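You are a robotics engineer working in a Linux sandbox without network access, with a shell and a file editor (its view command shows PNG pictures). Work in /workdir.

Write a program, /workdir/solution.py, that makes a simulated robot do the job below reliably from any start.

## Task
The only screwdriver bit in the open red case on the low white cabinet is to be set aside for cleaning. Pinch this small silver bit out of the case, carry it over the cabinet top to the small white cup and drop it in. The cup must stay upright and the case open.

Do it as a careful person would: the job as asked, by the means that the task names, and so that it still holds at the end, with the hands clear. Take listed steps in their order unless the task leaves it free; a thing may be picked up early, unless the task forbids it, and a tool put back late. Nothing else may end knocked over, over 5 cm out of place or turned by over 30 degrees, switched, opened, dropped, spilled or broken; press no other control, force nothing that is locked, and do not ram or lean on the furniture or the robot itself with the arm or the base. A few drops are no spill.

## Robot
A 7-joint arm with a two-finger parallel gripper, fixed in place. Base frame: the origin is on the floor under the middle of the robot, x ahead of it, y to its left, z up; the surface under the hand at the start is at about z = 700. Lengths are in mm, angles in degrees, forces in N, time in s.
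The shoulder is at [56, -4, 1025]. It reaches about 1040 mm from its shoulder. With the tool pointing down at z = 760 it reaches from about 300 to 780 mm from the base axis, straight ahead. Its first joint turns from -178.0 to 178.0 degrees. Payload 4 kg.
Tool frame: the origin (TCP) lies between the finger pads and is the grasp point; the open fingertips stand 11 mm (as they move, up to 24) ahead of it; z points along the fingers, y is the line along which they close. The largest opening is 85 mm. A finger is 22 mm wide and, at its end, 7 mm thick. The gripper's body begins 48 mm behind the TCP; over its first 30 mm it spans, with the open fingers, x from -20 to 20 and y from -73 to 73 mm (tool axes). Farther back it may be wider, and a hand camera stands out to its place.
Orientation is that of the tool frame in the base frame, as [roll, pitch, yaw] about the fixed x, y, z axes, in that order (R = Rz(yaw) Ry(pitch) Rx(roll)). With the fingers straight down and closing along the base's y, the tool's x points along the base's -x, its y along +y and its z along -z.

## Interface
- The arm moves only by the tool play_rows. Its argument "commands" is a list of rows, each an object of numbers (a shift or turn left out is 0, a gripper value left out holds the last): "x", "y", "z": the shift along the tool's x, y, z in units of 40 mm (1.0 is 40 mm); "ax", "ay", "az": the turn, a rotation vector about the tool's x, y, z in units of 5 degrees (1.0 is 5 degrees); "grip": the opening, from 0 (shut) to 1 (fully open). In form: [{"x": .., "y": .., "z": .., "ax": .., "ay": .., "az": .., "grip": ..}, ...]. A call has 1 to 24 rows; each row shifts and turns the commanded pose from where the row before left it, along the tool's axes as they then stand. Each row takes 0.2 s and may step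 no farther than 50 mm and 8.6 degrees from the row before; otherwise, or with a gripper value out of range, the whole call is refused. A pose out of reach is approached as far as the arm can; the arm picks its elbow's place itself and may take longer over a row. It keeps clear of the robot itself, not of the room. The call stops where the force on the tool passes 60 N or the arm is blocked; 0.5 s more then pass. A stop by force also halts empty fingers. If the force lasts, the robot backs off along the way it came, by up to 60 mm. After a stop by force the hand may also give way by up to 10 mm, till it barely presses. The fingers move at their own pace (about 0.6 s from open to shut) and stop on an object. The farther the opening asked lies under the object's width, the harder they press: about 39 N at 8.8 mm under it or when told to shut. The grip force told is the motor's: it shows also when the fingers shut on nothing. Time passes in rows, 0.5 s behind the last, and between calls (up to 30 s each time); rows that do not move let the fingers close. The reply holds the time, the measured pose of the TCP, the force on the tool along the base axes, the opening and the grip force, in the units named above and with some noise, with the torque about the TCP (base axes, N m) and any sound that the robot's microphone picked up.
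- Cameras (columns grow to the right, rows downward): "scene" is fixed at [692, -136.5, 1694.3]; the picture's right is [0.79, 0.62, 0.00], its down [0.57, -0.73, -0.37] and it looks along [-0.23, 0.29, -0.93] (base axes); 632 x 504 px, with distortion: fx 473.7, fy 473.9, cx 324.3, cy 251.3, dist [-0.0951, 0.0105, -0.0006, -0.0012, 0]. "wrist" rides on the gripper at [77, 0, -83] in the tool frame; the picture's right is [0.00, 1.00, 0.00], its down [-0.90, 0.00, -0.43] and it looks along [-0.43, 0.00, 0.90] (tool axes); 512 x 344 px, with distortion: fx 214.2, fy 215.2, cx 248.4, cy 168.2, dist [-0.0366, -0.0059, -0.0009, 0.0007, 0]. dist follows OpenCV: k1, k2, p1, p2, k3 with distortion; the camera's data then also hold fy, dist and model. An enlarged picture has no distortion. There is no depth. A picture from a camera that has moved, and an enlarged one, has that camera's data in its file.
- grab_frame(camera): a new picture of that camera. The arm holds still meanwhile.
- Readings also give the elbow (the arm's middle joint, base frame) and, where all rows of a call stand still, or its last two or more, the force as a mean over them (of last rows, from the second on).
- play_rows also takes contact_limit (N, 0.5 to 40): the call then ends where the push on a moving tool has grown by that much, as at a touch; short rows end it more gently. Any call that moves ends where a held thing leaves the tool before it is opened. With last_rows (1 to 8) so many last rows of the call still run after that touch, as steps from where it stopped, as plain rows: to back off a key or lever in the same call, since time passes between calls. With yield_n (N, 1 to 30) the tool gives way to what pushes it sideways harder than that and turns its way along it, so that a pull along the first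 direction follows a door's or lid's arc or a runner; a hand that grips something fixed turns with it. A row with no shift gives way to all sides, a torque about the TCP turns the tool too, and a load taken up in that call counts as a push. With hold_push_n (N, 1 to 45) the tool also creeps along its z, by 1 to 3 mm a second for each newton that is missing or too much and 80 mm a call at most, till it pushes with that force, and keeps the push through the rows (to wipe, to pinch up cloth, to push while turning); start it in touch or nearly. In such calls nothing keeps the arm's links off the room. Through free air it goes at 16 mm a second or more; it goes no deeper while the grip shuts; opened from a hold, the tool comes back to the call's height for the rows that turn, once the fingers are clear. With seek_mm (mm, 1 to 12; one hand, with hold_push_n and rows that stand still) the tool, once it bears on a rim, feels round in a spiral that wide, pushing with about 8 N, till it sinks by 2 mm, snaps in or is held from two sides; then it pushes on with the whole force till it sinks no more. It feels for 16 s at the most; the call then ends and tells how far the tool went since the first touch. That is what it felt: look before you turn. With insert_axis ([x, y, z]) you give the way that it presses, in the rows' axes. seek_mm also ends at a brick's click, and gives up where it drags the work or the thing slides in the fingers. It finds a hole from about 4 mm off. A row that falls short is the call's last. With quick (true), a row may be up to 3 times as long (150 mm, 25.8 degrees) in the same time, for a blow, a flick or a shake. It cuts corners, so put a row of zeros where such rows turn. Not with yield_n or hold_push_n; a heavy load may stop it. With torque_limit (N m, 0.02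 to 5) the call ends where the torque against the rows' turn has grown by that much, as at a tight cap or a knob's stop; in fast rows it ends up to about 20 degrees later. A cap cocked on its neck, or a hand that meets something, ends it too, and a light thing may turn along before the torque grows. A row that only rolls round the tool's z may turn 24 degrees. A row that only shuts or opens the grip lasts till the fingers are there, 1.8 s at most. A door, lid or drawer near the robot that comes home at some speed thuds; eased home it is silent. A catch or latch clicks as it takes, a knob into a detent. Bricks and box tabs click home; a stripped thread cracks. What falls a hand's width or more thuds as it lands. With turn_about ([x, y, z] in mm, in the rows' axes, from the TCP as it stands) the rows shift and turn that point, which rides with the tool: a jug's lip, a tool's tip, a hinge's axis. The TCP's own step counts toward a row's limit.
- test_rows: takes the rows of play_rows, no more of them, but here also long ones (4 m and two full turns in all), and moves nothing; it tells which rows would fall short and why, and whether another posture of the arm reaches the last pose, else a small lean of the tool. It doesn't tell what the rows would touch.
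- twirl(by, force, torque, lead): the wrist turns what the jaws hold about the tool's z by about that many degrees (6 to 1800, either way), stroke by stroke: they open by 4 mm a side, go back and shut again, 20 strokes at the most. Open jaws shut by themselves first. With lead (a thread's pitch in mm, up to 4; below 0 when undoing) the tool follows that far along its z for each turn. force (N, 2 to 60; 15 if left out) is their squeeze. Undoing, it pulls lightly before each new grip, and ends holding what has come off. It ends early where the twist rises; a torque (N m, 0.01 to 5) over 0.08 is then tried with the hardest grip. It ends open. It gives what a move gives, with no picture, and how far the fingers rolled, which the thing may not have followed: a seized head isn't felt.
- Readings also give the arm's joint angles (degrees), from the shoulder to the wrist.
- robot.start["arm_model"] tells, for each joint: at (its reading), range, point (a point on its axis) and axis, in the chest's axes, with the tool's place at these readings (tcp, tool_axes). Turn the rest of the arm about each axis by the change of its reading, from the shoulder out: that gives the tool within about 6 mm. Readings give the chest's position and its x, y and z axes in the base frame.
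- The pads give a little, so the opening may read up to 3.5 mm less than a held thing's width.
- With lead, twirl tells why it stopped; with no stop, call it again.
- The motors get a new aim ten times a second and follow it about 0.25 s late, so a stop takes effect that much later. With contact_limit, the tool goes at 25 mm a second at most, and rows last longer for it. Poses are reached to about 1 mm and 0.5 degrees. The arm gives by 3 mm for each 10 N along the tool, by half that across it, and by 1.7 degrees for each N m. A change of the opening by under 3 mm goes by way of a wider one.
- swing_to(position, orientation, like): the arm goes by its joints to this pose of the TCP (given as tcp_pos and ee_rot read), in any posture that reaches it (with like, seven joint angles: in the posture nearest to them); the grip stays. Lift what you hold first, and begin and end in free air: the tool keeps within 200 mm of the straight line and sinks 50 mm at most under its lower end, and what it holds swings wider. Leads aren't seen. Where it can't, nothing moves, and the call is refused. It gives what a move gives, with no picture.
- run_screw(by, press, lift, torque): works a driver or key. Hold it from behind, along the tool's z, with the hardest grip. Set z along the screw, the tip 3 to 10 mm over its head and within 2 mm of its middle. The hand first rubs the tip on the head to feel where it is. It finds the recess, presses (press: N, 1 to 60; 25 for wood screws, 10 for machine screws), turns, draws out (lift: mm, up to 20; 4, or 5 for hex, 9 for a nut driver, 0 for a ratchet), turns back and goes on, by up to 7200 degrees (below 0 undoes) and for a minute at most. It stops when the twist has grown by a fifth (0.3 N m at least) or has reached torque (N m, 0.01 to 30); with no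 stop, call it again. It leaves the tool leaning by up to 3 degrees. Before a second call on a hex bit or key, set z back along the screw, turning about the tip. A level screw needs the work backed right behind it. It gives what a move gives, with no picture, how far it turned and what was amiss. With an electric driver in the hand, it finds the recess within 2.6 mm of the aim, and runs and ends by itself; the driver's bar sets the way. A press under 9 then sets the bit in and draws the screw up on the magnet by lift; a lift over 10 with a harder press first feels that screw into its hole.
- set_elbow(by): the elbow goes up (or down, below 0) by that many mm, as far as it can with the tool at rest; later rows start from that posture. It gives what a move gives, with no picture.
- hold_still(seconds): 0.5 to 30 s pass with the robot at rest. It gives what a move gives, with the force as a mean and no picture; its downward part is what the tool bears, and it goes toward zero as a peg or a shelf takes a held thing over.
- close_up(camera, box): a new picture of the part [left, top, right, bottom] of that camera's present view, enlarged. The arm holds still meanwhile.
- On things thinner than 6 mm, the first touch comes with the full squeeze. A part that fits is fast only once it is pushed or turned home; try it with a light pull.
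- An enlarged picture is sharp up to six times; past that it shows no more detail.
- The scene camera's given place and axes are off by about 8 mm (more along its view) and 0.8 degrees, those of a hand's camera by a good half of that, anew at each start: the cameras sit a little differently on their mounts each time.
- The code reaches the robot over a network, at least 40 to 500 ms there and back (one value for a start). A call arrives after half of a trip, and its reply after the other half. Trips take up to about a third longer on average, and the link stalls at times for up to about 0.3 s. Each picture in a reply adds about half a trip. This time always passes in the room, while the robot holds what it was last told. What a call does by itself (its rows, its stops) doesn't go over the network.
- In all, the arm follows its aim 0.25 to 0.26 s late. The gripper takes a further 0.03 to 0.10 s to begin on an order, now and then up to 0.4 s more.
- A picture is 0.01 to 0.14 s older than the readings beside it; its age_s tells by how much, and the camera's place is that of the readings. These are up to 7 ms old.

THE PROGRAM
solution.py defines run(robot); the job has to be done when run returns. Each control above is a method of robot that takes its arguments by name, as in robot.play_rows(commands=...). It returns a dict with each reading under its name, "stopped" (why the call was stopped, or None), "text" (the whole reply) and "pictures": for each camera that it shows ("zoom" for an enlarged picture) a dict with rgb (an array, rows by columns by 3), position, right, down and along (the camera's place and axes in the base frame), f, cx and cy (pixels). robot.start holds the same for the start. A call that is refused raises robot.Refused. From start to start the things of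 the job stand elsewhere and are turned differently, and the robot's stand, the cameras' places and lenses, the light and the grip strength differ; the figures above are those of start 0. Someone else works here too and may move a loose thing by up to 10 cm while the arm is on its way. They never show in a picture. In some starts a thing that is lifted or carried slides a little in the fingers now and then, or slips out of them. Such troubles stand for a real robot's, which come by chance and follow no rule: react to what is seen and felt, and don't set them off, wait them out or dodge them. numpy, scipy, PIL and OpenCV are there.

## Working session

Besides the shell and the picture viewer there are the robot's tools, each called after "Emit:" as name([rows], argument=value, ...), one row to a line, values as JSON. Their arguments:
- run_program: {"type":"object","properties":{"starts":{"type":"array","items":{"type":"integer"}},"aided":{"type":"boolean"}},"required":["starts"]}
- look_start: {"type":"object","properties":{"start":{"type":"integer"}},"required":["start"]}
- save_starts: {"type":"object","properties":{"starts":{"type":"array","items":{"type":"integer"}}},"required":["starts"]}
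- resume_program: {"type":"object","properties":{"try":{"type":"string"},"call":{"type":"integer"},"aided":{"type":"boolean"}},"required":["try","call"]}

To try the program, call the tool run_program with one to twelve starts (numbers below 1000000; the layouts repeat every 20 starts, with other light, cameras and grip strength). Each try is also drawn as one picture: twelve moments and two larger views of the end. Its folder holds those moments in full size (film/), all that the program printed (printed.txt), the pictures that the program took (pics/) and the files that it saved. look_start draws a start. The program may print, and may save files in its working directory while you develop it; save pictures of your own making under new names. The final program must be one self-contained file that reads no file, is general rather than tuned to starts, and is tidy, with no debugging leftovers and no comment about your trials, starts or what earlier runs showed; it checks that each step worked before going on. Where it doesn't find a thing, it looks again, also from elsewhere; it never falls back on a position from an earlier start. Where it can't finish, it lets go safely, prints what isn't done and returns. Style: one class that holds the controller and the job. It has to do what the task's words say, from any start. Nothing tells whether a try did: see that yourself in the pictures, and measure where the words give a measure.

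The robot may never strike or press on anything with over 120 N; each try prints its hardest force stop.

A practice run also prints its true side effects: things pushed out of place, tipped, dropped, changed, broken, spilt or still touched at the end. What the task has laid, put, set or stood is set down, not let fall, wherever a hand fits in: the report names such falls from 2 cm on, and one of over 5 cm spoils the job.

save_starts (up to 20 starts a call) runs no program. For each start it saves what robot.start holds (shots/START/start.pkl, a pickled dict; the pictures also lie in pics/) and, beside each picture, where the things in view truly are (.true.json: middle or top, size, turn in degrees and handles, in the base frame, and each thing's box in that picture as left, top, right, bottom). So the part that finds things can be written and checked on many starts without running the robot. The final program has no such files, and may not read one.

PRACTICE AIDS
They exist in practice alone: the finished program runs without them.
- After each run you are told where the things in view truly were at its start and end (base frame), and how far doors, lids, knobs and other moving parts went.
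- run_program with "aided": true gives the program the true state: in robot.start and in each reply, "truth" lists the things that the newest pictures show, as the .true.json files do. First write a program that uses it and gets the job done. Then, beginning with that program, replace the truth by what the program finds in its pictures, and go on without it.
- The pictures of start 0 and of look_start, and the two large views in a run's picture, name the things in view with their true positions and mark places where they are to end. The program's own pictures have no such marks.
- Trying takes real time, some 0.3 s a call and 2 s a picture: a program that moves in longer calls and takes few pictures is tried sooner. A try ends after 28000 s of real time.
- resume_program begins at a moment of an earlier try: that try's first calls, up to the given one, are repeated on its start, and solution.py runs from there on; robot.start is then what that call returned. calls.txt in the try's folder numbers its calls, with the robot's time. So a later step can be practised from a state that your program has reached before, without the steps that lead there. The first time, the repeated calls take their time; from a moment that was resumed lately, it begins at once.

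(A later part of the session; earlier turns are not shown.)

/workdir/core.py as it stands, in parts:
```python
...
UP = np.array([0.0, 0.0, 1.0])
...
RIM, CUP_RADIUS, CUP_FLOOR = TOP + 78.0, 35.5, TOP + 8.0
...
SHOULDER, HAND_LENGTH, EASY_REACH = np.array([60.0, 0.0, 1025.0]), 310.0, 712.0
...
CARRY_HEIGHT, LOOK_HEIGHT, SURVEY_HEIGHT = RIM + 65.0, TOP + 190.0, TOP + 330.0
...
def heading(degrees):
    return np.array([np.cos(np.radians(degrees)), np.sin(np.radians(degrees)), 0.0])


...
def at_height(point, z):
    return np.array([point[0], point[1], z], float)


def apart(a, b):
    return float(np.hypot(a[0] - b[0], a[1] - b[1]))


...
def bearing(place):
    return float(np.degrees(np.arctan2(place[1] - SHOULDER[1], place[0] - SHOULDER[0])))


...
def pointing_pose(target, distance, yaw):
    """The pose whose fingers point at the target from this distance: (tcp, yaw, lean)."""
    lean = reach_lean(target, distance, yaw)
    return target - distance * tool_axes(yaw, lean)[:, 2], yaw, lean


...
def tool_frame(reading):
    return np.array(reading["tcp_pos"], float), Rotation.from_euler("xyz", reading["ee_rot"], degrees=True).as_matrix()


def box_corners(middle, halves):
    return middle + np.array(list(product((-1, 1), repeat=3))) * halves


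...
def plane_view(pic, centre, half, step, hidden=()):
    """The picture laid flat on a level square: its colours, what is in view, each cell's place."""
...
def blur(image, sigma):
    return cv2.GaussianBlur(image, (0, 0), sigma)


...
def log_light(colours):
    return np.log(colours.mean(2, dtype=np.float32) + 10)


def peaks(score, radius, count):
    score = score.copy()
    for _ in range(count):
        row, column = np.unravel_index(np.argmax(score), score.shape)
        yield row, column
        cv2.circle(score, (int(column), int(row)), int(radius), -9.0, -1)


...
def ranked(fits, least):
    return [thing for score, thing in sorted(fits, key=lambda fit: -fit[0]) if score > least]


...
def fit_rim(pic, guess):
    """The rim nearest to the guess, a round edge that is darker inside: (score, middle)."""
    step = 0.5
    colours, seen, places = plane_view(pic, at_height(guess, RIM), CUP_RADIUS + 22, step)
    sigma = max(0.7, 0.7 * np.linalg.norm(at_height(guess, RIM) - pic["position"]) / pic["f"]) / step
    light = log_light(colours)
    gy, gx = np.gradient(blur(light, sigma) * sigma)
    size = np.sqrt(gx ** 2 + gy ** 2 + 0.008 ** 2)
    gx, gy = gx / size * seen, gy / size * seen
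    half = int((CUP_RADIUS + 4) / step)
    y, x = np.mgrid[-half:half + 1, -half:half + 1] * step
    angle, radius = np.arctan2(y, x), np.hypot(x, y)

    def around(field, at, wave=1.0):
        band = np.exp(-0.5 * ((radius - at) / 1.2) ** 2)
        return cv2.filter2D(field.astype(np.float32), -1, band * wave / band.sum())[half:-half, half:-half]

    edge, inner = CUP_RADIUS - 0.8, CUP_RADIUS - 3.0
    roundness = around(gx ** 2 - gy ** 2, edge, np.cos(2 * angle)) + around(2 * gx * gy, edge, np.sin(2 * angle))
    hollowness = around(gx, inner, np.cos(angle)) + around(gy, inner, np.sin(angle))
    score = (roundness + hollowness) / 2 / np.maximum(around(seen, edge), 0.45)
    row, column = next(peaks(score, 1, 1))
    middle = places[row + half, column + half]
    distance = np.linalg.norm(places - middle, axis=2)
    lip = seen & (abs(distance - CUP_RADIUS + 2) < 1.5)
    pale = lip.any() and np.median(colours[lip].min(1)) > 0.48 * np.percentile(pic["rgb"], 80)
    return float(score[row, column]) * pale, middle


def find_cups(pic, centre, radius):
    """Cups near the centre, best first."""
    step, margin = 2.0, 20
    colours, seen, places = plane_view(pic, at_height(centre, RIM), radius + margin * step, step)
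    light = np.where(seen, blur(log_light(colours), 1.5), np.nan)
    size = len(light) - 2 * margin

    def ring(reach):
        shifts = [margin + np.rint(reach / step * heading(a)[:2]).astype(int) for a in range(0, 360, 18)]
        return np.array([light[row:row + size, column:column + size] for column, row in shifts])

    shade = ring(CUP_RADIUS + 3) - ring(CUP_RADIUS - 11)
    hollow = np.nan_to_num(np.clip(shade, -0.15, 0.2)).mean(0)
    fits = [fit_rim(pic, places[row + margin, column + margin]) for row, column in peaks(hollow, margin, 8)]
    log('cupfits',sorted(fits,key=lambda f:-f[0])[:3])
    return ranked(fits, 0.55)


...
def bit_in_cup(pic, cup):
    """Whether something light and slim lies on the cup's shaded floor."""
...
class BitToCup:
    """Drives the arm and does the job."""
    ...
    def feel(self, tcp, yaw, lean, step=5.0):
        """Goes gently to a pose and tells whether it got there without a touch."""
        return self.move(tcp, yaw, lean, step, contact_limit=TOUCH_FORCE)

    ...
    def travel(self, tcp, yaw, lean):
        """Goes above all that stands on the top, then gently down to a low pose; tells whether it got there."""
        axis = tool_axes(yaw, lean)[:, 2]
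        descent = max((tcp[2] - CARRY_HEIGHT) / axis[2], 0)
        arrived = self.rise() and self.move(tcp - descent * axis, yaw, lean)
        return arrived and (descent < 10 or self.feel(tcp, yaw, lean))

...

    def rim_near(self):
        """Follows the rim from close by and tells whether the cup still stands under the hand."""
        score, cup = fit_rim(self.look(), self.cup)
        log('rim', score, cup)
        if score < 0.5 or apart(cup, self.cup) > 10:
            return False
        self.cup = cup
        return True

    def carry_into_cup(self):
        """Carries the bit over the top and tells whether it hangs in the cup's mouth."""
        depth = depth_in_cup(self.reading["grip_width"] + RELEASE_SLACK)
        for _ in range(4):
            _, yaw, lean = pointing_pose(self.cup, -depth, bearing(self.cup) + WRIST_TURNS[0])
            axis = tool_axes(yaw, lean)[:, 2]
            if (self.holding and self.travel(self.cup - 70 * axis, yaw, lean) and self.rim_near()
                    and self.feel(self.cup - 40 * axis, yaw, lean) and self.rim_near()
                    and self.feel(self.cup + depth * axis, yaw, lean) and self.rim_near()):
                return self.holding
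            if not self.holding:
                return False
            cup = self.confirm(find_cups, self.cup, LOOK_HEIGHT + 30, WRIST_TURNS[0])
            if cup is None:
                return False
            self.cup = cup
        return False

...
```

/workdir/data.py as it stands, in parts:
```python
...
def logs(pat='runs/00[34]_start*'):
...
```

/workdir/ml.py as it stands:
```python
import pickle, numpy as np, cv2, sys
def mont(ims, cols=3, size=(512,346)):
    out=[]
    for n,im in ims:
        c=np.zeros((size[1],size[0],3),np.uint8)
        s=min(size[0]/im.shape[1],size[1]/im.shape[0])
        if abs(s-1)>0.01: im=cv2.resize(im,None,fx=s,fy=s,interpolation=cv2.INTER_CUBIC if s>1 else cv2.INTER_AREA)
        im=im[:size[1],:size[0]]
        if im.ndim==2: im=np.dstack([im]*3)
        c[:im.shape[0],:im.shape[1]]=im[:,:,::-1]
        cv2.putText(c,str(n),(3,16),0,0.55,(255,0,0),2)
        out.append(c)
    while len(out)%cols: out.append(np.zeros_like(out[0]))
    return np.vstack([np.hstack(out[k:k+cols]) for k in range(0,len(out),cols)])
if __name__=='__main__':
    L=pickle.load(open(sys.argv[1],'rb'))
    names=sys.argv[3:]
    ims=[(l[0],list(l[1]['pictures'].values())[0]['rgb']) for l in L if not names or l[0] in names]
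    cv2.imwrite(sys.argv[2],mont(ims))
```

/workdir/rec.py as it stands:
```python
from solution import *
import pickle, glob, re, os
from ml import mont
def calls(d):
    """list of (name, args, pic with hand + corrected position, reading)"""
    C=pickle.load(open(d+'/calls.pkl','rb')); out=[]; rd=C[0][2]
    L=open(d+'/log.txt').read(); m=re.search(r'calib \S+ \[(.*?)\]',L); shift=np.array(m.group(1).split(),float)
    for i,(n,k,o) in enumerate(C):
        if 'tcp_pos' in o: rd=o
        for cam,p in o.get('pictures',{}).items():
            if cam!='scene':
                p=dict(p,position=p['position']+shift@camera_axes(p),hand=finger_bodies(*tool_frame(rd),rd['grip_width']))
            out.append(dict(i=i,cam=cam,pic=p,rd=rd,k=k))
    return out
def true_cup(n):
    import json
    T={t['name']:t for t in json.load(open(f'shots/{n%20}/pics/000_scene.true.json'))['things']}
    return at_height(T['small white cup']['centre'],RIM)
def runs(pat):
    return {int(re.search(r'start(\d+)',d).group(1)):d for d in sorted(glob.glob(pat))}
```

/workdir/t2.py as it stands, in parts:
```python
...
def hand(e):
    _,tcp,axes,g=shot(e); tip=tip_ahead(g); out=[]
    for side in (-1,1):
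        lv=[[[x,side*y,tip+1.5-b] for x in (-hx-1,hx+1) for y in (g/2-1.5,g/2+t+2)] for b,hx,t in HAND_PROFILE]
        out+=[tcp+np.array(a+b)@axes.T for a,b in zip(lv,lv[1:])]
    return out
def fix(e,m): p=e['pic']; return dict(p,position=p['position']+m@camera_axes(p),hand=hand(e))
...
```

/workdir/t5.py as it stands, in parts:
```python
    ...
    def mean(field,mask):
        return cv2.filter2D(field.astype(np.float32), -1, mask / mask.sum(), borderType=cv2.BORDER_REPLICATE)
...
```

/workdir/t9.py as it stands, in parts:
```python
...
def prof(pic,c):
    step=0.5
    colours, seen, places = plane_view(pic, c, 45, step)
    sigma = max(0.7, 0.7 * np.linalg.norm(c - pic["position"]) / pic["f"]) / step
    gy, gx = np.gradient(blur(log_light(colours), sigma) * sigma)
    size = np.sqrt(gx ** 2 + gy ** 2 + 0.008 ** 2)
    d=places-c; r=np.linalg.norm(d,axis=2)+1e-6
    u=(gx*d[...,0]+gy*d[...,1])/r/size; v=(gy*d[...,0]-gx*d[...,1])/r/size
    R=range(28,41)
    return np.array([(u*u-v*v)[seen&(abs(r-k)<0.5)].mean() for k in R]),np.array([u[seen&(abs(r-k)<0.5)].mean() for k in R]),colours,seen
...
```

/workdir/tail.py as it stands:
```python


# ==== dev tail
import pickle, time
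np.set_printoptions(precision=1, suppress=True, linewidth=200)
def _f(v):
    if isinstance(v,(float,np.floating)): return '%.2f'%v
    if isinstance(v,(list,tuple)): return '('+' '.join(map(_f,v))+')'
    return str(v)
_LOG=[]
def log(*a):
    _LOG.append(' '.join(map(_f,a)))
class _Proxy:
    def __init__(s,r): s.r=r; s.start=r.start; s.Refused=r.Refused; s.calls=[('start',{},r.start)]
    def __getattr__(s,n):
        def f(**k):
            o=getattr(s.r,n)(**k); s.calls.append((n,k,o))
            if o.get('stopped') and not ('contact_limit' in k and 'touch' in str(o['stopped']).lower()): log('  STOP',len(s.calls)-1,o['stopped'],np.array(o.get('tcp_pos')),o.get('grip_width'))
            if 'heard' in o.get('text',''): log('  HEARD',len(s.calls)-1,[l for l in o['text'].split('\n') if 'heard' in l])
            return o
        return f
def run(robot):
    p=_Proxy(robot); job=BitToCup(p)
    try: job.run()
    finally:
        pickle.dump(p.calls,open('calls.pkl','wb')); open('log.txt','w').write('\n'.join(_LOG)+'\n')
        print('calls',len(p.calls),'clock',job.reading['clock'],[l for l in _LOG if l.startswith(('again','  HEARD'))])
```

View /workdir/v/a.png

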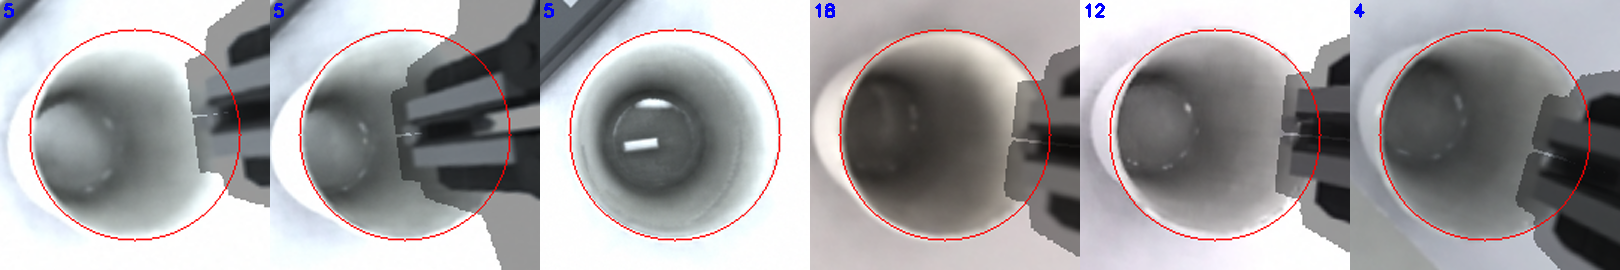

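```bash
cd /workdir && cat > ed.py <<'EOF'
s=open('core.py').read()
def swap(old,new):
    global s
    assert s.count(old)==1,(s.count(old),old)
    s=s.replace(old,new)
def between(a,b,new):
    global s
    i=s.index(a); j=s.index(b,i) if b else len(s)
    s=s[:i]+new+s[j:]
def save():
    open('core.py','w').write(s); open('solution.py','w').write(s+open('tail.py').read())
EOF
python - <<'EOF'
from ed import *
between('    edge, inner = CUP_RADIUS - 0.8','def find_cups','''    edge, inner = CUP_RADIUS - 1.3, CUP_RADIUS - 3.0
    roundness = around(gx ** 2 - gy ** 2, edge, np.cos(2 * angle)) + around(2 * gx * gy, edge, np.sin(2 * angle))
    hollowness = around(gx, inner, np.cos(angle)) + around(gy, inner, np.sin(angle))
    telling = seen * np.where(blur(colours.mean(2), sigma) > 250, 0.5, 1.0)
    score = (roundness + hollowness) / 2 / np.maximum(around(telling, edge), 0.45)
    row, column = next(peaks(score, 1, 1))
    return float(score[row, column]), places[row + half, column + half]


def rim_is_pale(pic, cup):
    colours, seen, places = plane_view(pic, cup, CUP_RADIUS, 1.0)
    lip = abs(np.linalg.norm(places - cup, axis=2) - CUP_RADIUS + 2) < 1.5
    return (seen[lip].mean() > 0.6
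            and np.percentile(colours[lip & seen].min(1), 15) > 0.48 * np.percentile(pic["rgb"], 80))


''')
swap('''    log('cupfits',sorted(fits,key=lambda f:-f[0])[:3])
    return ranked(fits, 0.55)''','''    fits = [fit for fit in fits if rim_is_pale(pic, fit[1])]
    log('cupfits',sorted(fits,key=lambda f:-f[0])[:3])
    return ranked(fits, 0.55)''')
swap("    light = log_light(colours)\n    gy, gx = np.gradient(blur(light, sigma) * sigma)","    gy, gx = np.gradient(blur(log_light(colours), sigma) * sigma)")
save()
EOF
cat > t10.py <<'EOF'
from rec import *
import solution as S, sys, t2
def expose(p,g):
    if g==1: return p
    w=np.percentile(p['rgb'],70)
    return dict(p,rgb=np.clip(p['rgb']*(g/w),0,255).astype(np.uint8))
def search(p,c,r,t):
    got=[]; o=S.ranked
    S.ranked=lambda f,l: got.extend(f)
    S.find_cups(p,c,r); S.ranked=o
    near=[g for g in got if apart(g[1],t)<32]; b=max(near,key=lambda g:g[0],default=(0,t))
    return '%.2f %4.1f f%.2f'%(b[0],apart(b[1],t),max([g[0] for g in got if apart(g[1],t)>=32],default=0))
if sys.argv[1]=='a':
  for n,d in runs('runs/007_*').items():
    P=calls(d); t=true_cup(n); W=[p for p in P if p['cam']=='wrist']; sc=[p for p in P if p['cam']=='scene'][0]
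    for g in (1,100,290):
        o=[search(expose(sc['pic'],g),SHOULDER+520*heading(0),600,t),search(expose(W[1]['pic'],g),t,130,t)]
        for p in W[3:]:
            s,c=fit_rim(expose(p['pic'],g),t); o.append('%.2f %4.1f'%(s,apart(c,t)))
        print(n,'%3d'%g,' | '.join(o))
else:
  D=t2.logs(); M=pickle.load(open('cal34.pkl','rb'))
  for n,d in D.items():
    o=[]
    for k in ['cup120','cup85','check']:
        e=d[k]; t=at_height(e['T']['small white cup']['centre'],RIM); p=t2.fix(e,M[n]); s,c=fit_rim(p,t); o.append('%.2f %4.1f'%(s,apart(c,t)))
    o.append(search(t2.fix(d['cup120'],M[n]),t,130,t))
    o.append(search(pickle.load(open(f'shots/{n%20}/start.pkl','rb'))['pictures']['scene'],SHOULDER+520*heading(0),600,t))
    print(n,' | '.join(o))
EOF
python t10.py a > a.out & python t10.py b; wait; cat a.out
```

```text
1 0.81  0.5 | 0.80  0.0 | 0.81  1.0 | 0.81  0.5 f0.00 | 0.87  2.2 f0.00
2 0.79  1.1 | 0.86  1.1 | 0.80  1.1 | 0.79  1.1 f0.00 | 0.87  7.2 f0.00
3 0.79  1.1 | 0.79  1.1 | 0.80  1.1 | 0.79  1.1 f0.00 | 0.95 21.2 f0.00
4 0.88  1.1 | 0.89  0.7 | 0.85  2.1 | 0.88  1.1 f0.15 | 0.89  9.2 f0.42
5 0.86  1.8 | 0.95  2.1 | 0.91  2.5 | 0.86  1.8 f0.36 | 0.97  8.9 f0.00
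6 0.89  2.1 | 0.89  1.5 | 0.87  2.7 | 0.89  2.1 f0.00 | 0.96  1.1 f0.00
7 0.84  1.0 | 0.86  0.7 | 0.86  1.6 | 0.84  1.0 f0.18 | 0.89  3.4 f0.29
8 0.83  0.5 | 0.89  1.5 | 0.81  1.1 | 0.83  0.5 f0.00 | 0.85 18.6 f0.00
9 0.78  1.1 | 0.80  1.1 | 0.82  1.8 | 0.78  1.1 f0.00 | 0.81  2.2 f0.28
10 0.77  1.0 | 0.76  1.6 | 0.79  1.5 | 0.77  1.0 f0.25 | 0.90  9.0 f0.16
11 0.76  0.5 | 0.80  0.5 | 0.80  0.7 | 0.76  0.5 f0.00 | 0.82 14.8 f0.00
12 0.84  1.5 | 0.91  1.1 | 0.82  1.6 | 0.76  2.8 f0.25 | 0.91  4.5 f0.00
13 0.81  1.0 | 0.88  0.5 | 0.80  2.1 | 0.81  1.0 f0.37 | 0.89 18.8 f0.00
14 0.81  1.1 | 0.81  0.5 | 0.83  1.1 | 0.81  1.1 f0.00 | 0.95  9.1 f0.00
15 0.82  1.1 | 0.82  1.0 | 0.84  1.1 | 0.82  1.1 f0.18 | 0.93 22.0 f0.00
16 0.71  1.8 | 0.73  1.1 | 0.83  4.3 | 0.71  1.8 f0.00 | 0.95 21.1 f0.00
17 0.83  1.1 | 0.88  1.0 | 0.79  1.1 | 0.83  1.1 f0.15 | 0.87  6.0 f0.00
18 0.79  1.8 | 0.80  1.6 | 0.76  1.4 | 0.79  1.8 f0.18 | 0.74 18.6 f0.00
19 0.78  0.7 | 0.78  1.1 | 0.80  0.7 | 0.78  0.5 f0.00 | 0.83 16.4 f0.26
20 0.84  0.5 | 0.89  0.5 | 0.84  1.1 | 0.83  0.0 f0.44 | 0.94  9.0 f0.53
21 0.79  1.5 | 0.82  0.7 | 0.81  1.1 | 0.79  1.5 f0.00 | 0.87  2.2 f0.00
22 0.77  1.6 | 0.84  1.0 | 0.84  1.6 | 0.72 14.9 f0.00 | 0.87  7.2 f0.00
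23 0.80  1.0 | 0.83  0.0 | 0.82  1.1 | 0.80  1.0 f0.00 | 0.95 21.2 f0.00
24 0.82  1.8 | 0.83  1.4 | 0.83  2.1 | 0.82  1.8 f0.15 | 0.89  9.2 f0.42
120   1 0.84 11.5 f0.00 | 0.79  0.7 f0.49 | 0.82  0.0 | 0.82  0.7 | 0.76  1.0 | 0.78  1.1
120 100 0.83 11.5 f0.00 | 0.79  0.7 f0.49 | 0.81  0.0 | 0.82  0.7 | 0.76  1.0 | 0.78  1.1
120 290 1.08 11.5 f0.00 | 0.97  0.5 f0.42 | 0.97  1.1 | 0.94  1.6 | 0.77  1.0 | 0.99  1.1
121   1 0.90 16.3 f0.26 | 0.76  2.9 f0.00 | 0.80  1.8 | 0.80  1.4 | 0.54  1.1 | 0.80  2.9
121 100 0.90 16.3 f0.26 | 0.76  2.9 f0.00 | 0.80  1.8 | 0.80  1.4 | 0.54  1.1 | 0.79  2.9
121 290 0.99 15.7 f0.36 | 0.90  3.4 f0.00 | 0.92  2.1 | 0.92  2.1 | 0.54  1.1 | 0.89  3.2
122   1 0.95 11.4 f0.00 | 0.72  2.7 f0.00 | 0.77  1.4 | 0.78  1.1 | 0.55  1.6 | 0.78  2.1
122 100 0.95 11.4 f0.00 | 0.72  2.7 f0.00 | 0.76  1.4 | 0.77  1.1 | 0.55  1.6 | 0.78  2.1
122 290 1.04 10.1 f0.00 | 0.77 14.5 f0.00 | 0.83  1.8 | 0.86  1.8 | 0.54  1.6 | 0.90  3.2
123   1 0.96 12.8 f0.00 | 0.90  1.6 f0.06 | 0.91  1.5 | 0.91  1.0 | 0.75  2.2 | 0.89  3.6
123 100 0.96 12.8 f0.00 | 0.89  1.6 f0.00 | 0.90  1.5 | 0.91  1.0 | 0.75  2.2 | 0.86  3.2
123 290 1.09 12.1 f0.00 | 0.97  2.5 f0.00 | 0.98  2.5 | 0.97  2.2 | 0.74  1.6 | 0.97  3.2
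124   1 0.98  2.1 f0.00 | 0.81  0.7 f0.10 | 0.87  0.5 | 0.89  0.7 | 0.62  2.1 | 0.82  1.8
124 100 0.92  2.5 f0.00 | 0.80  0.7 f0.09 | 0.87  0.5 | 0.89  0.7 | 0.62  2.1 | 0.81  1.8
124 290 1.15  2.7 f0.50 | 0.93  0.5 f0.11 | 0.99  1.4 | 0.95  1.4 | 0.62  2.1 | 0.97  1.6
125   1 0.84 11.7 f0.66 | 0.80  2.5 f0.41 | 0.84  2.1 | 0.88  1.0 | 0.75  1.5 | 0.82  3.0
125 100 0.84 11.7 f0.66 | 0.80  2.5 f0.41 | 0.84  2.1 | 0.88  1.0 | 0.75  1.5 | 0.82  3.0
125 290 0.95 11.5 f0.00 | 0.88  2.5 f0.22 | 0.97  2.5 | 0.97  2.2 | 0.75  1.5 | 0.87  3.0
126   1 0.95 12.0 f0.00 | 0.74  2.5 f0.00 | 0.81  2.2 | 0.81  2.1 | 0.74  2.1 | 0.78  2.5
126 100 0.95 12.0 f0.00 | 0.73  2.5 f0.00 | 0.81  2.2 | 0.81  2.1 | 0.74  2.1 | 0.77  2.5
126 290 1.06 12.4 f0.00 | 0.79  2.8 f0.00 | 0.90  2.5 | 0.88  2.5 | 0.73  2.1 | 0.84  2.7
127   1 0.95 11.7 f0.00 | 0.86  2.5 f0.13 | 0.88  1.1 | 0.86  0.5 | 0.69  1.5 | 0.83  2.5
127 100 0.95 11.7 f0.00 | 0.85  2.5 f0.13 | 0.88  0.7 | 0.86  0.5 | 0.69  1.5 | 0.83  2.5
127 290 1.08 12.6 f0.70 | 0.95  3.2 f0.10 | 0.95  1.8 | 0.93  1.5 | 0.70  1.6 | 0.91  2.2
128   1 0.85  2.5 f0.42 | 0.78  1.6 f0.00 | 0.83  0.7 | 0.84  0.5 | 0.56  2.2 | 0.79  1.6
128 100 0.85  2.5 f0.42 | 0.77  1.6 f0.00 | 0.83  0.7 | 0.83  0.7 | 0.56  1.8 | 0.79  1.6
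128 290 1.03  2.9 f0.56 | 0.87  1.5 f0.00 | 0.91  1.4 | 0.91  1.6 | 0.55  1.8 | 0.87  2.1
129   1 0.88  3.2 f0.00 | 0.80  1.6 f0.14 | 0.84  0.7 | 0.85  0.5 | 0.60  1.8 | 0.81  1.6
129 100 0.88  3.2 f0.00 | 0.79  1.6 f0.14 | 0.84  0.7 | 0.85  0.5 | 0.60  1.8 | 0.80  1.6
129 290 1.07  3.6 f0.37 | 0.86  1.8 f0.09 | 0.88  1.0 | 0.91  1.8 | 0.60  1.1 | 0.83  1.8
130   1 0.94 18.3 f0.00 | 0.76  2.7 f0.00 | 0.80  2.5 | 0.83  1.1 | 0.76  0.5 | 0.80  1.8
130 100 0.94 18.3 f0.00 | 0.76  2.7 f0.00 | 0.79  2.5 | 0.82  1.1 | 0.76  0.5 | 0.79  1.8
130 290 1.06 18.1 f0.00 | 0.87  2.9 f0.00 | 0.88  2.5 | 0.89  1.6 | 0.77  0.5 | 0.91  2.1
131   1 0.87 12.6 f0.00 | 0.73  1.8 f0.06 | 0.81  0.5 | 0.81  0.5 | 0.73  1.1 | 0.79  1.4
131 100 0.87 12.6 f0.00 | 0.73  1.8 f0.06 | 0.81  0.5 | 0.81  0.5 | 0.72  1.1 | 0.78  1.4
131 290 1.03 12.5 f0.57 | 0.79  1.8 f0.00 | 0.90  0.7 | 0.87  0.5 | 0.71  1.1 | 0.87  2.1
```

```bash
cd /workdir && python - <<'EOF'
from ed import *
swap("plane_view(pic, at_height(guess, RIM), CUP_RADIUS + 22, step)","plane_view(pic, at_height(guess, RIM), CUP_RADIUS + 30, step)")
between('    def rim_near','    def carry_into_cup','''    def rim_near(self, least, within):
        """Follows the rim from close by and tells whether the cup still stands under the hand."""
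        score, cup = fit_rim(self.look(), self.cup)
        log('rim', score, cup)
        if score < least or apart(cup, self.cup) > within:
            return False
        self.cup = cup
        return True

''')
between('            if (self.holding and self.travel(self.cup - 70','                return self.holding','''            if (self.holding and self.travel(self.cup - 70 * axis, yaw, lean) and self.rim_near(0.55, 20)
                    and self.feel(self.cup - 40 * axis, yaw, lean) and self.rim_near(0.55, 8)
                    and self.feel(self.cup + depth * axis, yaw, lean) and self.rim_near(0.35, 8)):
''')
save()
EOF
cat > h_empty.py <<'EOF'

_begin=BitToCup.begin
def begin(self):
    _begin(self)
    yaw = bearing(self.cup) + 150
    self.travel(*pointing_pose(at_height(self.cup, CARRY_HEIGHT + 10) - 55 * heading(yaw), 0, yaw))
    score, cup = fit_rim(self.look(), self.cup)
    log('empty', score, cup, bit_in_cup(self.look(box_corners(cup - 55 * UP, (40, 40, 15))), cup))
BitToCup.begin=begin
_look=BitToCup.look; _T={}
def look(self,area=None):
    p=_look(self,area)
    for t in self.robot.calls[-1][2].get('truth',[]):
        n=t['name']; c=np.array(t['centre'])
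        if n=='driver bit':
            if self.holding:
                tcp,ax=tool_frame(self.reading); log('held',(c-tcp)@ax,t['tilt'])
                if np.linalg.norm((c-tcp)@ax-[0,0,21])>6.5: print('SLID',(c-tcp)@ax,t['tilt'])
        elif n in _T and np.linalg.norm(c-_T[n])>4: print('MOVED',n,_T[n],c,self.tcp)
        _T[n]=c
    return p
BitToCup.look=look
EOF
cat core.py tail.py h_empty.py > solution.py
```

```text
(no output)
```

Emit:
run_program(starts=[132,133,134,135,136,137,138,139,140,141,142,143], aided=true)

```text
start 132: the program ran to its end; ended at 65 s after 35 calls; force stops 0; side effects: none; picture: runs/008_start132/film.png
truly, at the start (base frame, mm): driver bit middle [774.0, -1.0, 707.0], turned -124.0 degrees; small white cup middle [511.0, 326.0, 739.0], turned -1.0 degrees; power brick middle [417.0, 152.0, 715.0], turned -135.0 degrees
truly, at the end (base frame, mm): driver bit middle [513.0, 327.0, 711.0], turned -83.0 degrees; small white cup middle [511.0, 326.0, 739.0], turned -1.0 degrees; power brick middle [417.0, 152.0, 715.0], turned -135.0 degrees; coiled cable middle [642.0, 41.0, 708.0]; bit case middle [804.0, 29.0, 710.0], turned -135.0 degrees
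truly, parts that move: bit case lid turns from 0 (shut) to 120 (open) degrees: 120 at the start, 120 to 120 on the way, 120 at the end
Done: the bit lies in the cup.
calls 36 clock 64.5 []

start 133: the program ran to its end; ended at 70 s after 35 calls; force stops 0; side effects: none; picture: runs/008_start133/film.png
truly, at the start (base frame, mm): driver bit middle [739.0, -37.0, 707.0], turned -124.0 degrees; small white cup middle [416.0, 200.0, 739.0], turned -127.0 degrees; coiled cable middle [606.0, 6.0, 708.0]; power brick middle [382.0, 117.0, 715.0], turned -135.0 degrees
truly, at the end (base frame, mm): driver bit middle [418.0, 201.0, 711.0], turned -91.0 degrees; small white cup middle [416.0, 200.0, 739.0], turned -127.0 degrees; power brick middle [382.0, 117.0, 715.0], turned -135.0 degrees; coiled cable middle [606.0, 6.0, 708.0]; bit case middle [768.0, -7.0, 710.0], turned -135.0 degrees; thin lead middle [443.0, -56.0, 582.0]; drive cable middle [507.0, -117.0, 608.0]
truly, parts that move: bit case lid turns from 0 (shut) to 120 (open) degrees: 120 at the start, 120 to 120 on the way, 120 at the end
Done: the bit lies in the cup.
calls 36 clock 69.6 []

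start 134: the program ran to its end; ended at 68 s after 35 calls; force stops 0; side effects: none; picture: runs/008_start134/film.png
truly, at the start (base frame, mm): driver bit middle [774.0, -1.0, 707.0], turned -124.0 degrees; small white cup middle [600.0, 317.0, 739.0], turned 69.0 degrees; coiled cable middle [642.0, 41.0, 708.0]; drive cable middle [542.0, -81.0, 608.0]
truly, at the end (base frame, mm): driver bit middle [602.0, 317.0, 711.0], turned -89.0 degrees; small white cup middle [600.0, 317.0, 739.0], turned 69.0 degrees; coiled cable middle [642.0, 41.0, 708.0]; power brick middle [418.0, 152.0, 715.0], turned -135.0 degrees; bit case middle [803.0, 28.0, 710.0], turned -135.0 degrees; bit case lid middle [843.0, -11.0, 752.0], turned to 120.0 degrees (shut 0.0, open 120.0)
truly, parts that move: bit case lid turns from 0 (shut) to 120 (open) degrees: 120 at the start, 120 to 120 on the way, 120 at the end
Done: the bit lies in the cup.
calls 36 clock 68.2 []

start 135: the program ran to its end; ended at 61 s after 35 calls; force stops 0; side effects: none; picture: runs/008_start135/film.png
truly, at the start (base frame, mm): driver bit middle [739.0, -37.0, 707.0], turned -124.0 degrees; small white cup middle [612.0, 497.0, 739.0], turned 163.0 degrees; power brick middle [382.0, 117.0, 715.0], turned -135.0 degrees; coiled cable middle [606.0, 6.0, 708.0]
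truly, at the end (base frame, mm): driver bit middle [619.0, 500.0, 711.0], turned -78.0 degrees; small white cup middle [612.0, 497.0, 739.0], turned 163.0 degrees
truly, parts that move: bit case lid turns from 0 (shut) to 120 (open) degrees: 120 at the start, 120 to 120 on the way, 120 at the end
Done: the bit lies in the cup.
calls 36 clock 60.8 []

start 136: the program ran to its end; ended at 55 s after 35 calls; force stops 0; side effects: none; picture: runs/008_start136/film.png
truly, at the start (base frame, mm): driver bit middle [739.0, -37.0, 707.0], turned -124.0 degrees; small white cup middle [698.0, 434.0, 739.0], turned 92.0 degrees; power brick middle [382.0, 117.0, 715.0], turned -135.0 degrees; coiled cable middle [606.0, 6.0, 708.0]; bit case middle [768.0, -7.0, 710.0], turned -135.0 degrees
truly, at the end (base frame, mm): driver bit middle [701.0, 434.0, 720.0], turned -86.0 degrees; small white cup middle [698.0, 434.0, 739.0], turned 92.0 degrees
truly, parts that move: bit case lid turns from 0 (shut) to 120 (open) degrees: 120 at the start, 120 to 120 on the way, 120 at the end
Done: the bit lies in the cup.
calls 36 clock 55.1 []

start 137: the program ran to its end; ended at 72 s after 35 calls; force stops 0; side effects: none; picture: runs/008_start137/film.png
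truly, at the start (base frame, mm): driver bit middle [774.0, -72.0, 707.0], turned -124.0 degrees; small white cup middle [597.0, 424.0, 739.0], turned -143.0 degrees; power brick middle [417.0, 81.0, 715.0], turned -135.0 degrees; coiled cable middle [642.0, -29.0, 708.0]; drive cable middle [542.0, -152.0, 608.0]; bit case middle [803.0, -42.0, 710.0], turned -135.0 degrees; bit case lid middle [843.0, -81.0, 752.0], turned to 120.0 degrees (shut 0.0, open 120.0)
truly, at the end (base frame, mm): driver bit middle [600.0, 426.0, 711.0], turned -72.0 degrees; small white cup middle [597.0, 424.0, 739.0], turned -143.0 degrees
truly, parts that move: bit case lid turns from 0 (shut) to 120 (open) degrees: 120 at the start, 120 to 120 on the way, 120 at the end
Done: the bit lies in the cup.
calls 36 clock 71.3 []

start 138: the program ran to its end; ended at 51 s after 35 calls; force stops 0; side effects: none; picture: runs/008_start138/film.png
truly, at the start (base frame, mm): driver bit middle [774.0, -1.0, 707.0], turned -124.0 degrees; small white cup middle [623.0, 414.0, 739.0], turned -118.0 degrees; power brick middle [418.0, 152.0, 715.0], turned -135.0 degrees; coiled cable middle [642.0, 41.0, 708.0]; thin lead middle [479.0, -20.0, 582.0]
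truly, at the end (base frame, mm): driver bit middle [625.0, 414.0, 711.0], turned -84.0 degrees; small white cup middle [623.0, 414.0, 739.0], turned -118.0 degrees; power brick middle [418.0, 152.0, 715.0], turned -135.0 degrees; coiled cable middle [642.0, 41.0, 708.0]
truly, parts that move: bit case lid turns from 0 (shut) to 120 (open) degrees: 120 at the start, 120 to 120 on the way, 120 at the end
Done: the bit lies in the cup.
calls 36 clock 50.8 []

start 139: the program ran to its end; ended at 54 s after 35 calls; force stops 0; side effects: none; picture: runs/008_start139/film.png
truly, at the start (base frame, mm): driver bit middle [739.0, -37.0, 707.0], turned -124.0 degrees; small white cup middle [406.0, 228.0, 739.0], turned -27.0 degrees; power brick middle [382.0, 117.0, 715.0], turned -135.0 degrees; coiled cable middle [606.0, 6.0, 708.0]
truly, at the end (base frame, mm): driver bit middle [408.0, 230.0, 711.0], turned -90.0 degrees; small white cup middle [406.0, 228.0, 739.0], turned -27.0 degrees; power brick middle [382.0, 117.0, 715.0], turned -135.0 degrees; coiled cable middle [606.0, 6.0, 708.0]; thin lead middle [443.0, -56.0, 582.0]; bit case middle [769.0, -5.0, 710.0], turned -135.0 degrees
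truly, parts that move: bit case lid turns from 0 (shut) to 120 (open) degrees: 120 at the start, 120 to 120 on the way, 120 at the end
Done: the bit lies in the cup.
calls 36 clock 53.7 []

start 140: the program ran to its end; ended at 66 s after 35 calls; force stops 0; side effects: none; picture: runs/008_start140/film.png
truly, at the start (base frame, mm): driver bit middle [809.0, -37.0, 707.0], turned -124.0 degrees; small white cup middle [410.0, 266.0, 739.0], turned 106.0 degrees
truly, at the end (base frame, mm): driver bit middle [413.0, 273.0, 711.0], turned 127.0 degrees; small white cup middle [410.0, 266.0, 739.0], turned 106.0 degrees; power brick middle [453.0, 117.0, 715.0], turned -135.0 degrees; coiled cable middle [677.0, 6.0, 708.0]
truly, parts that move: bit case lid turns from 0 (shut) to 120 (open) degrees: 120 at the start, 120 to 120 on the way, 120 at the end
Done: the bit lies in the cup.
calls 36 clock 66.2 []

start 141: the program ran to its end; ended at 56 s after 35 calls; force stops 0; side effects: none; picture: runs/008_start141/film.png
truly, at the start (base frame, mm): driver bit middle [809.0, -37.0, 707.0], turned -124.0 degrees; small white cup middle [642.0, 204.0, 739.0], turned 109.0 degrees; power brick middle [453.0, 117.0, 715.0], turned -135.0 degrees; coiled cable middle [677.0, 6.0, 708.0]
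truly, at the end (base frame, mm): driver bit middle [644.0, 205.0, 711.0], turned -104.0 degrees; small white cup middle [642.0, 204.0, 739.0], turned 109.0 degrees; coiled cable middle [677.0, 6.0, 708.0]; bit case middle [839.0, -6.0, 710.0], turned -135.0 degrees; power brick middle [453.0, 117.0, 715.0], turned -135.0 degrees; bit case lid middle [879.0, -46.0, 752.0], turned to 120.0 degrees (shut 0.0, open 120.0)
truly, parts that move: bit case lid turns from 0 (shut) to 120 (open) degrees: 120 at the start, 120 to 120 on the way, 120 at the end
Done: the bit lies in the cup.
calls 36 clock 55.5 []

start 142: the program ran to its end; ended at 50 s after 35 calls; force stops 0; side effects: none; picture: runs/008_start142/film.png
truly, at the start (base frame, mm): driver bit middle [739.0, -37.0, 707.0], turned -124.0 degrees; small white cup middle [575.0, 236.0, 739.0], turned 160.0 degrees; power brick middle [382.0, 117.0, 715.0], turned -135.0 degrees; coiled cable middle [606.0, 6.0, 708.0]
truly, at the end (base frame, mm): driver bit middle [577.0, 235.0, 711.0], turned -96.0 degrees; small white cup middle [575.0, 236.0, 739.0], turned 160.0 degrees; coiled cable middle [606.0, 6.0, 708.0]; power brick middle [382.0, 117.0, 715.0], turned -135.0 degrees; bit case middle [768.0, -6.0, 710.0], turned -135.0 degrees; bit case lid middle [808.0, -45.0, 752.0], turned to 120.0 degrees (shut 0.0, open 120.0)
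truly, parts that move: bit case lid turns from 0 (shut) to 120 (open) degrees: 120 at the start, 120 to 120 on the way, 120 at the end
Done: the bit lies in the cup.
calls 36 clock 49.9 []

start 143: the program ran to its end; ended at 67 s after 39 calls; force stops 0; side effects: none; picture: runs/008_start143/film.png
truly, at the start (base frame, mm): driver bit middle [739.0, -37.0, 707.0], turned -124.0 degrees; small white cup middle [558.0, 271.0, 739.0], turned -33.0 degrees; coiled cable middle [606.0, 6.0, 708.0]; power brick middle [382.0, 117.0, 715.0], turned -135.0 degrees; drive cable middle [507.0, -117.0, 608.0]
truly, at the end (base frame, mm): driver bit middle [502.0, 284.0, 711.0], turned -87.0 degrees; small white cup middle [500.0, 284.0, 739.0], turned -36.0 degrees; power brick middle [382.0, 117.0, 715.0], turned -135.0 degrees; coiled cable middle [606.0, 6.0, 708.0]; bit case middle [768.0, -7.0, 710.0], turned -135.0 degrees
truly, parts that move: bit case lid turns from 0 (shut) to 120 (open) degrees: 120 at the start, 120 to 120 on the way, 120 at the end
MOVED small white cup [558. 271. 739.] [507. 283. 739.] [609.7 271.3 852.7]
MOVED small white cup [507. 283. 739.] [500. 284. 739.] [609.7 271.3 852.7]
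Done: the bit lies in the cup.
calls 40 clock 66.8 []
```

```bash
cd /workdir && cut -c1-200 runs/008_start143/log.txt; grep -h -E '^(empty|check)' runs/008_*/log.txt | paste - - ; grep -h held runs/008_*/log.txt | paste - - -; python - <<'EOF'
from rec import *
ims=[]
for n,d in runs('runs/008_*').items():
    P=calls(d); Z=[p for p in P if p['cam']=='zoom']
    ims+=[(f'{n} empty',Z[2]['pic']['rgb']),(f'{n} full',Z[-1]['pic']['rgb'])]
cv2.imwrite('v/a.png',mont(ims,6,(300,230)))
EOF
```

```text
cupfits ((0.88 [547. 280. 778.]))
scene ([547. 280. 778.]) ([757.9   0.5 -44.5])
calib 1.00 [ 0.1  2.7 -9.2]
cupfits ((0.80 [554.5 272.5 778. ]) (0.72 [545. 280. 778.]))
confirm find_cups [547. 280. 778.] ([554.5 272.5 778. ] [545. 280. 778.])
empty 0.53 [528.5 283.  778. ] True
confirm find_cases [757.9   0.5 -44.5] ([768.  -4. 315.])
bits in case ((0.69 [736.7 -33.1 709. ] -32.39))
plan 3.57 [739.  -29.5 704. ] 147.61 6.30 20.30 [-0. -0.  0.]
bits ((0.74 [736.9 -34.5 709. ] -33.04))
  STOP 20 stopped in row 5: the force on the tool changed by as much as was asked; the commanded pose now lies on the row's line, as far along as the tool got [739.  -31.2 728.2] 20.80
touch [-0.2 -0.3  0.4] True
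shut 6.20 36.40
held [-2.6 -0.2 21.4] 0
rim 0.08 [528.5 286.5 778. ]
held [-2.8  0.5 21.1] 0
cupfits ((0.84 [497.5 285.5 778. ]) (0.10 [577.  345.5 778. ]))
confirm find_cups [554.5 272.5 778. ] ([497.5 285.5 778. ])
held [-2.3  0.1 21.4] 0
rim 0.84 [498.5 286.  778. ]
held [-2.5 -0.4 21.7] 0
rim 0.88 [499.  284.5 778. ]
held [-2.4  0.1 20.9] 0
rim 0.65 [498.5 284.  778. ]
check 0.80 [497.5 285.  778. ] True
empty 0.80 [511.  325.5 778. ] True	check 0.79 [511.5 325.5 778. ] True
empty 0.74 [415.5 201.  778. ] False	check 0.77 [415.5 201.  778. ] True
empty 0.80 [598.5 316.5 778. ] False	check 0.79 [598.5 316.5 778. ] True
empty 0.80 [610. 496. 778.] True	check 0.77 [611. 496. 778.] True
empty 0.81 [696.5 432.  778. ] False	check 0.82 [696.5 432.  778. ] True
empty 0.75 [595. 424. 778.] False	check 0.76 [595. 424. 778.] True
empty 0.84 [622. 413. 778.] False	check 0.84 [622.  412.5 778. ] True
empty 0.75 [404.  228.5 778. ] True	check 0.74 [404.  228.5 778. ] True
empty 0.78 [409.  265.5 778. ] False	check 0.79 [409.  265.5 778. ] True
empty 0.79 [641. 204. 778.] True	check 0.80 [641. 204. 778.] True
empty 0.77 [573.5 235.  778. ] True	check 0.77 [573.5 235.5 778. ] True
empty 0.53 [528.5 283.  778. ] True	check 0.80 [497.5 285.  778. ] True
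held [-1.  -0.1 21.4] 1	held [-1.4  0.1 21.3] 1	held [-0.9 -0.4 21.8] 1
held [-1.7 -0.1 23.9] 1	held [-2.1  0.1 23.4] 1	held [-1.6 -0.2 23.9] 1
held [-2.3  0.8 22.2] 1	held [-2.5  0.  21.4] 1	held [-2.2  0.  20.8] 1
held [-1.7 -0.4 23.1] 7	held [-1.7  0.2 23.7] 7	held [-2.6 -0.7 23.8] 8
held [-0.8 -0.3 21.4] 13	held [-1.8 -0.2 20.9] 13	held [-1.9  0.4 20.9] 13
held [-4.4  0.3 21.3] 1	held [-4.2 -0.1 20.8] 1	held [-4.6  0.1 20.9] 1
held [-1.3  0.4 22.1] 1	held [-1.7 -0.2 21.6] 1	held [-1.   0.2 21.8] 1
held [-3.7  0.8 23.2] 0	held [-2.9 -0.4 22.8] 0	held [-3.2 -0.1 22.1] 0
held [-3.5 -0.1 23.5] 8	held [-2.8 -0.  23.2] 8	held [-3.5 -0.6 22.7] 8
held [-0.7  1.  24.2] 8	held [-1.2 -0.5 23.9] 8	held [-1. -0. 24.] 8
held [-2.5  0.1 21. ] 0	held [-3.4  0.1 21. ] 0	held [-2.7 -0.4 21.1] 0
held [-2.6 -0.2 21.4] 0	held [-2.8  0.5 21.1] 0	held [-2.3  0.1 21.4] 0
held [-2.5 -0.4 21.7] 0	held [-2.4  0.1 20.9] 0	
```

View /workdir/v/a.png

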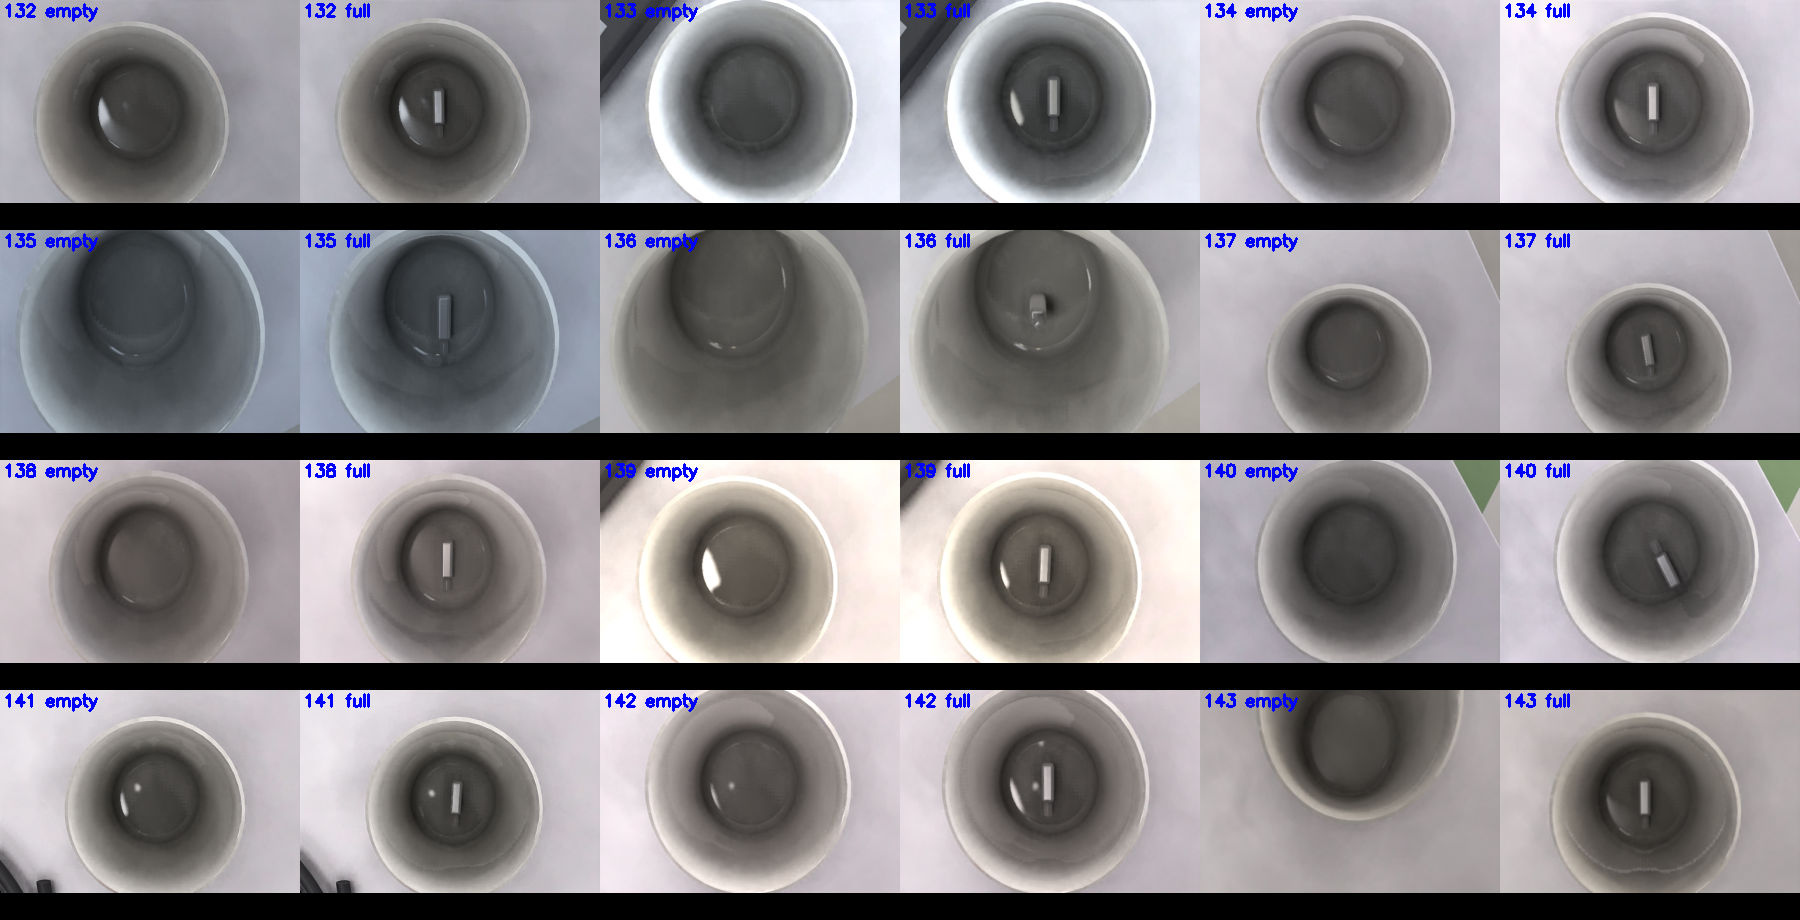

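```bash
cd /workdir && cat > t11.py <<'EOF'
from rec import *
import t2
from scipy.ndimage import percentile_filter
def stat(pic,cup):
    step=0.5; mid=at_height(cup,CUP_FLOOR+2)
    colours, seen, places = plane_view(pic, mid, 26, step)
    light = blur(log_light(colours), 0.5/step)
    ref=percentile_filter(light,40,size=int(13/step))
    r=np.linalg.norm(places-mid,axis=2)
    dark=ref-light
    return [((dark>t)&seen&(r<R)).sum()*step**2 for R in (14,16) for t in (0.03,0.05,0.08)], np.hstack([np.clip(colours.mean(2)*1.5,0,255),np.clip(dark*1500,0,255)*(r<16)]).astype(np.uint8)
E=[];F=[];ims=[]
for n,d in runs('runs/00[78]_*').items():
    P=calls(d); Z=[p for p in P if p['cam']=='zoom']; W=[p for p in P if p['cam']=='wrist']
    t=true_cup(n) if n!=143 else np.array([500,284,778.])
    c=fit_rim(W[-1]['pic'],t)[1]
    a,im=stat(Z[-1]['pic'],c); F.append([n]+a); ims.append((n,im))
    if '008' in d and n!=143:
        a,im=stat(Z[2]['pic'],fit_rim(W[2]['pic'],t)[1]); E.append([n]+a); ims.append((f'{n}e',im))
D=t2.logs(); M=pickle.load(open('cal34.pkl','rb'))
for n,d in D.items():
    e=d['check']; t=at_height(e['T']['small white cup']['centre'],RIM); p=t2.fix(e,M[n]); a,im=stat(p,fit_rim(p,t)[1]); F.append([n]+a); ims.append((n,im))
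print(np.array(E)); F=np.array(F); print(F[np.argsort(F[:,5])][:12])
cv2.imwrite('v/a.png',mont(ims,8,(210,105)))
EOF
python t11.py
```

```text
[[132.   15.5   1.    0.   16.5   1.    0. ]
 [133.    3.8   0.    0.    7.5   0.    0. ]
 [134.    2.2   0.    0.    3.5   0.    0. ]
 [135.    3.5   0.    0.   11.    0.    0. ]
 [136.    6.2   0.    0.    6.2   0.    0. ]
 [137.    0.    0.    0.    0.    0.    0. ]
 [138.    0.    0.    0.    0.    0.    0. ]
 [139.    0.5   0.    0.    5.5   0.    0. ]
 [140.    5.8   0.    0.    5.8   0.    0. ]
 [141.   15.5   0.2   0.   21.2   1.    0. ]
 [142.   14.    0.    0.   14.    0.    0. ]]
[[ 15.   62.8  53.2  43.2  69.2  58.2  46.8]
 [ 17.   74.   59.8  45.2  74.8  59.8  45.2]
 [  7.   81.8  62.2  31.5  82.8  62.2  31.5]
 [136.   91.5  73.5  52.   91.8  73.5  52. ]
 [  4.   95.5  73.8  58.5  95.5  73.8  58.5]
 [ 16.   90.   70.2  47.2  97.2  74.2  47.8]
 [ 20.  115.2  75.8  42.2 124.2  80.8  42.2]
 [124.  114.2  78.5  63.8 120.8  83.5  67.2]
 [138.  125.2  79.5  58.  133.8  83.5  60. ]
 [ 13.  119.8  84.5  50.5 122.   84.5  50.5]
 [120.  106.8  76.8  42.8 120.5  87.5  49. ]
 [ 23.  129.   94.2  58.2 129.   94.2  58.2]]
```

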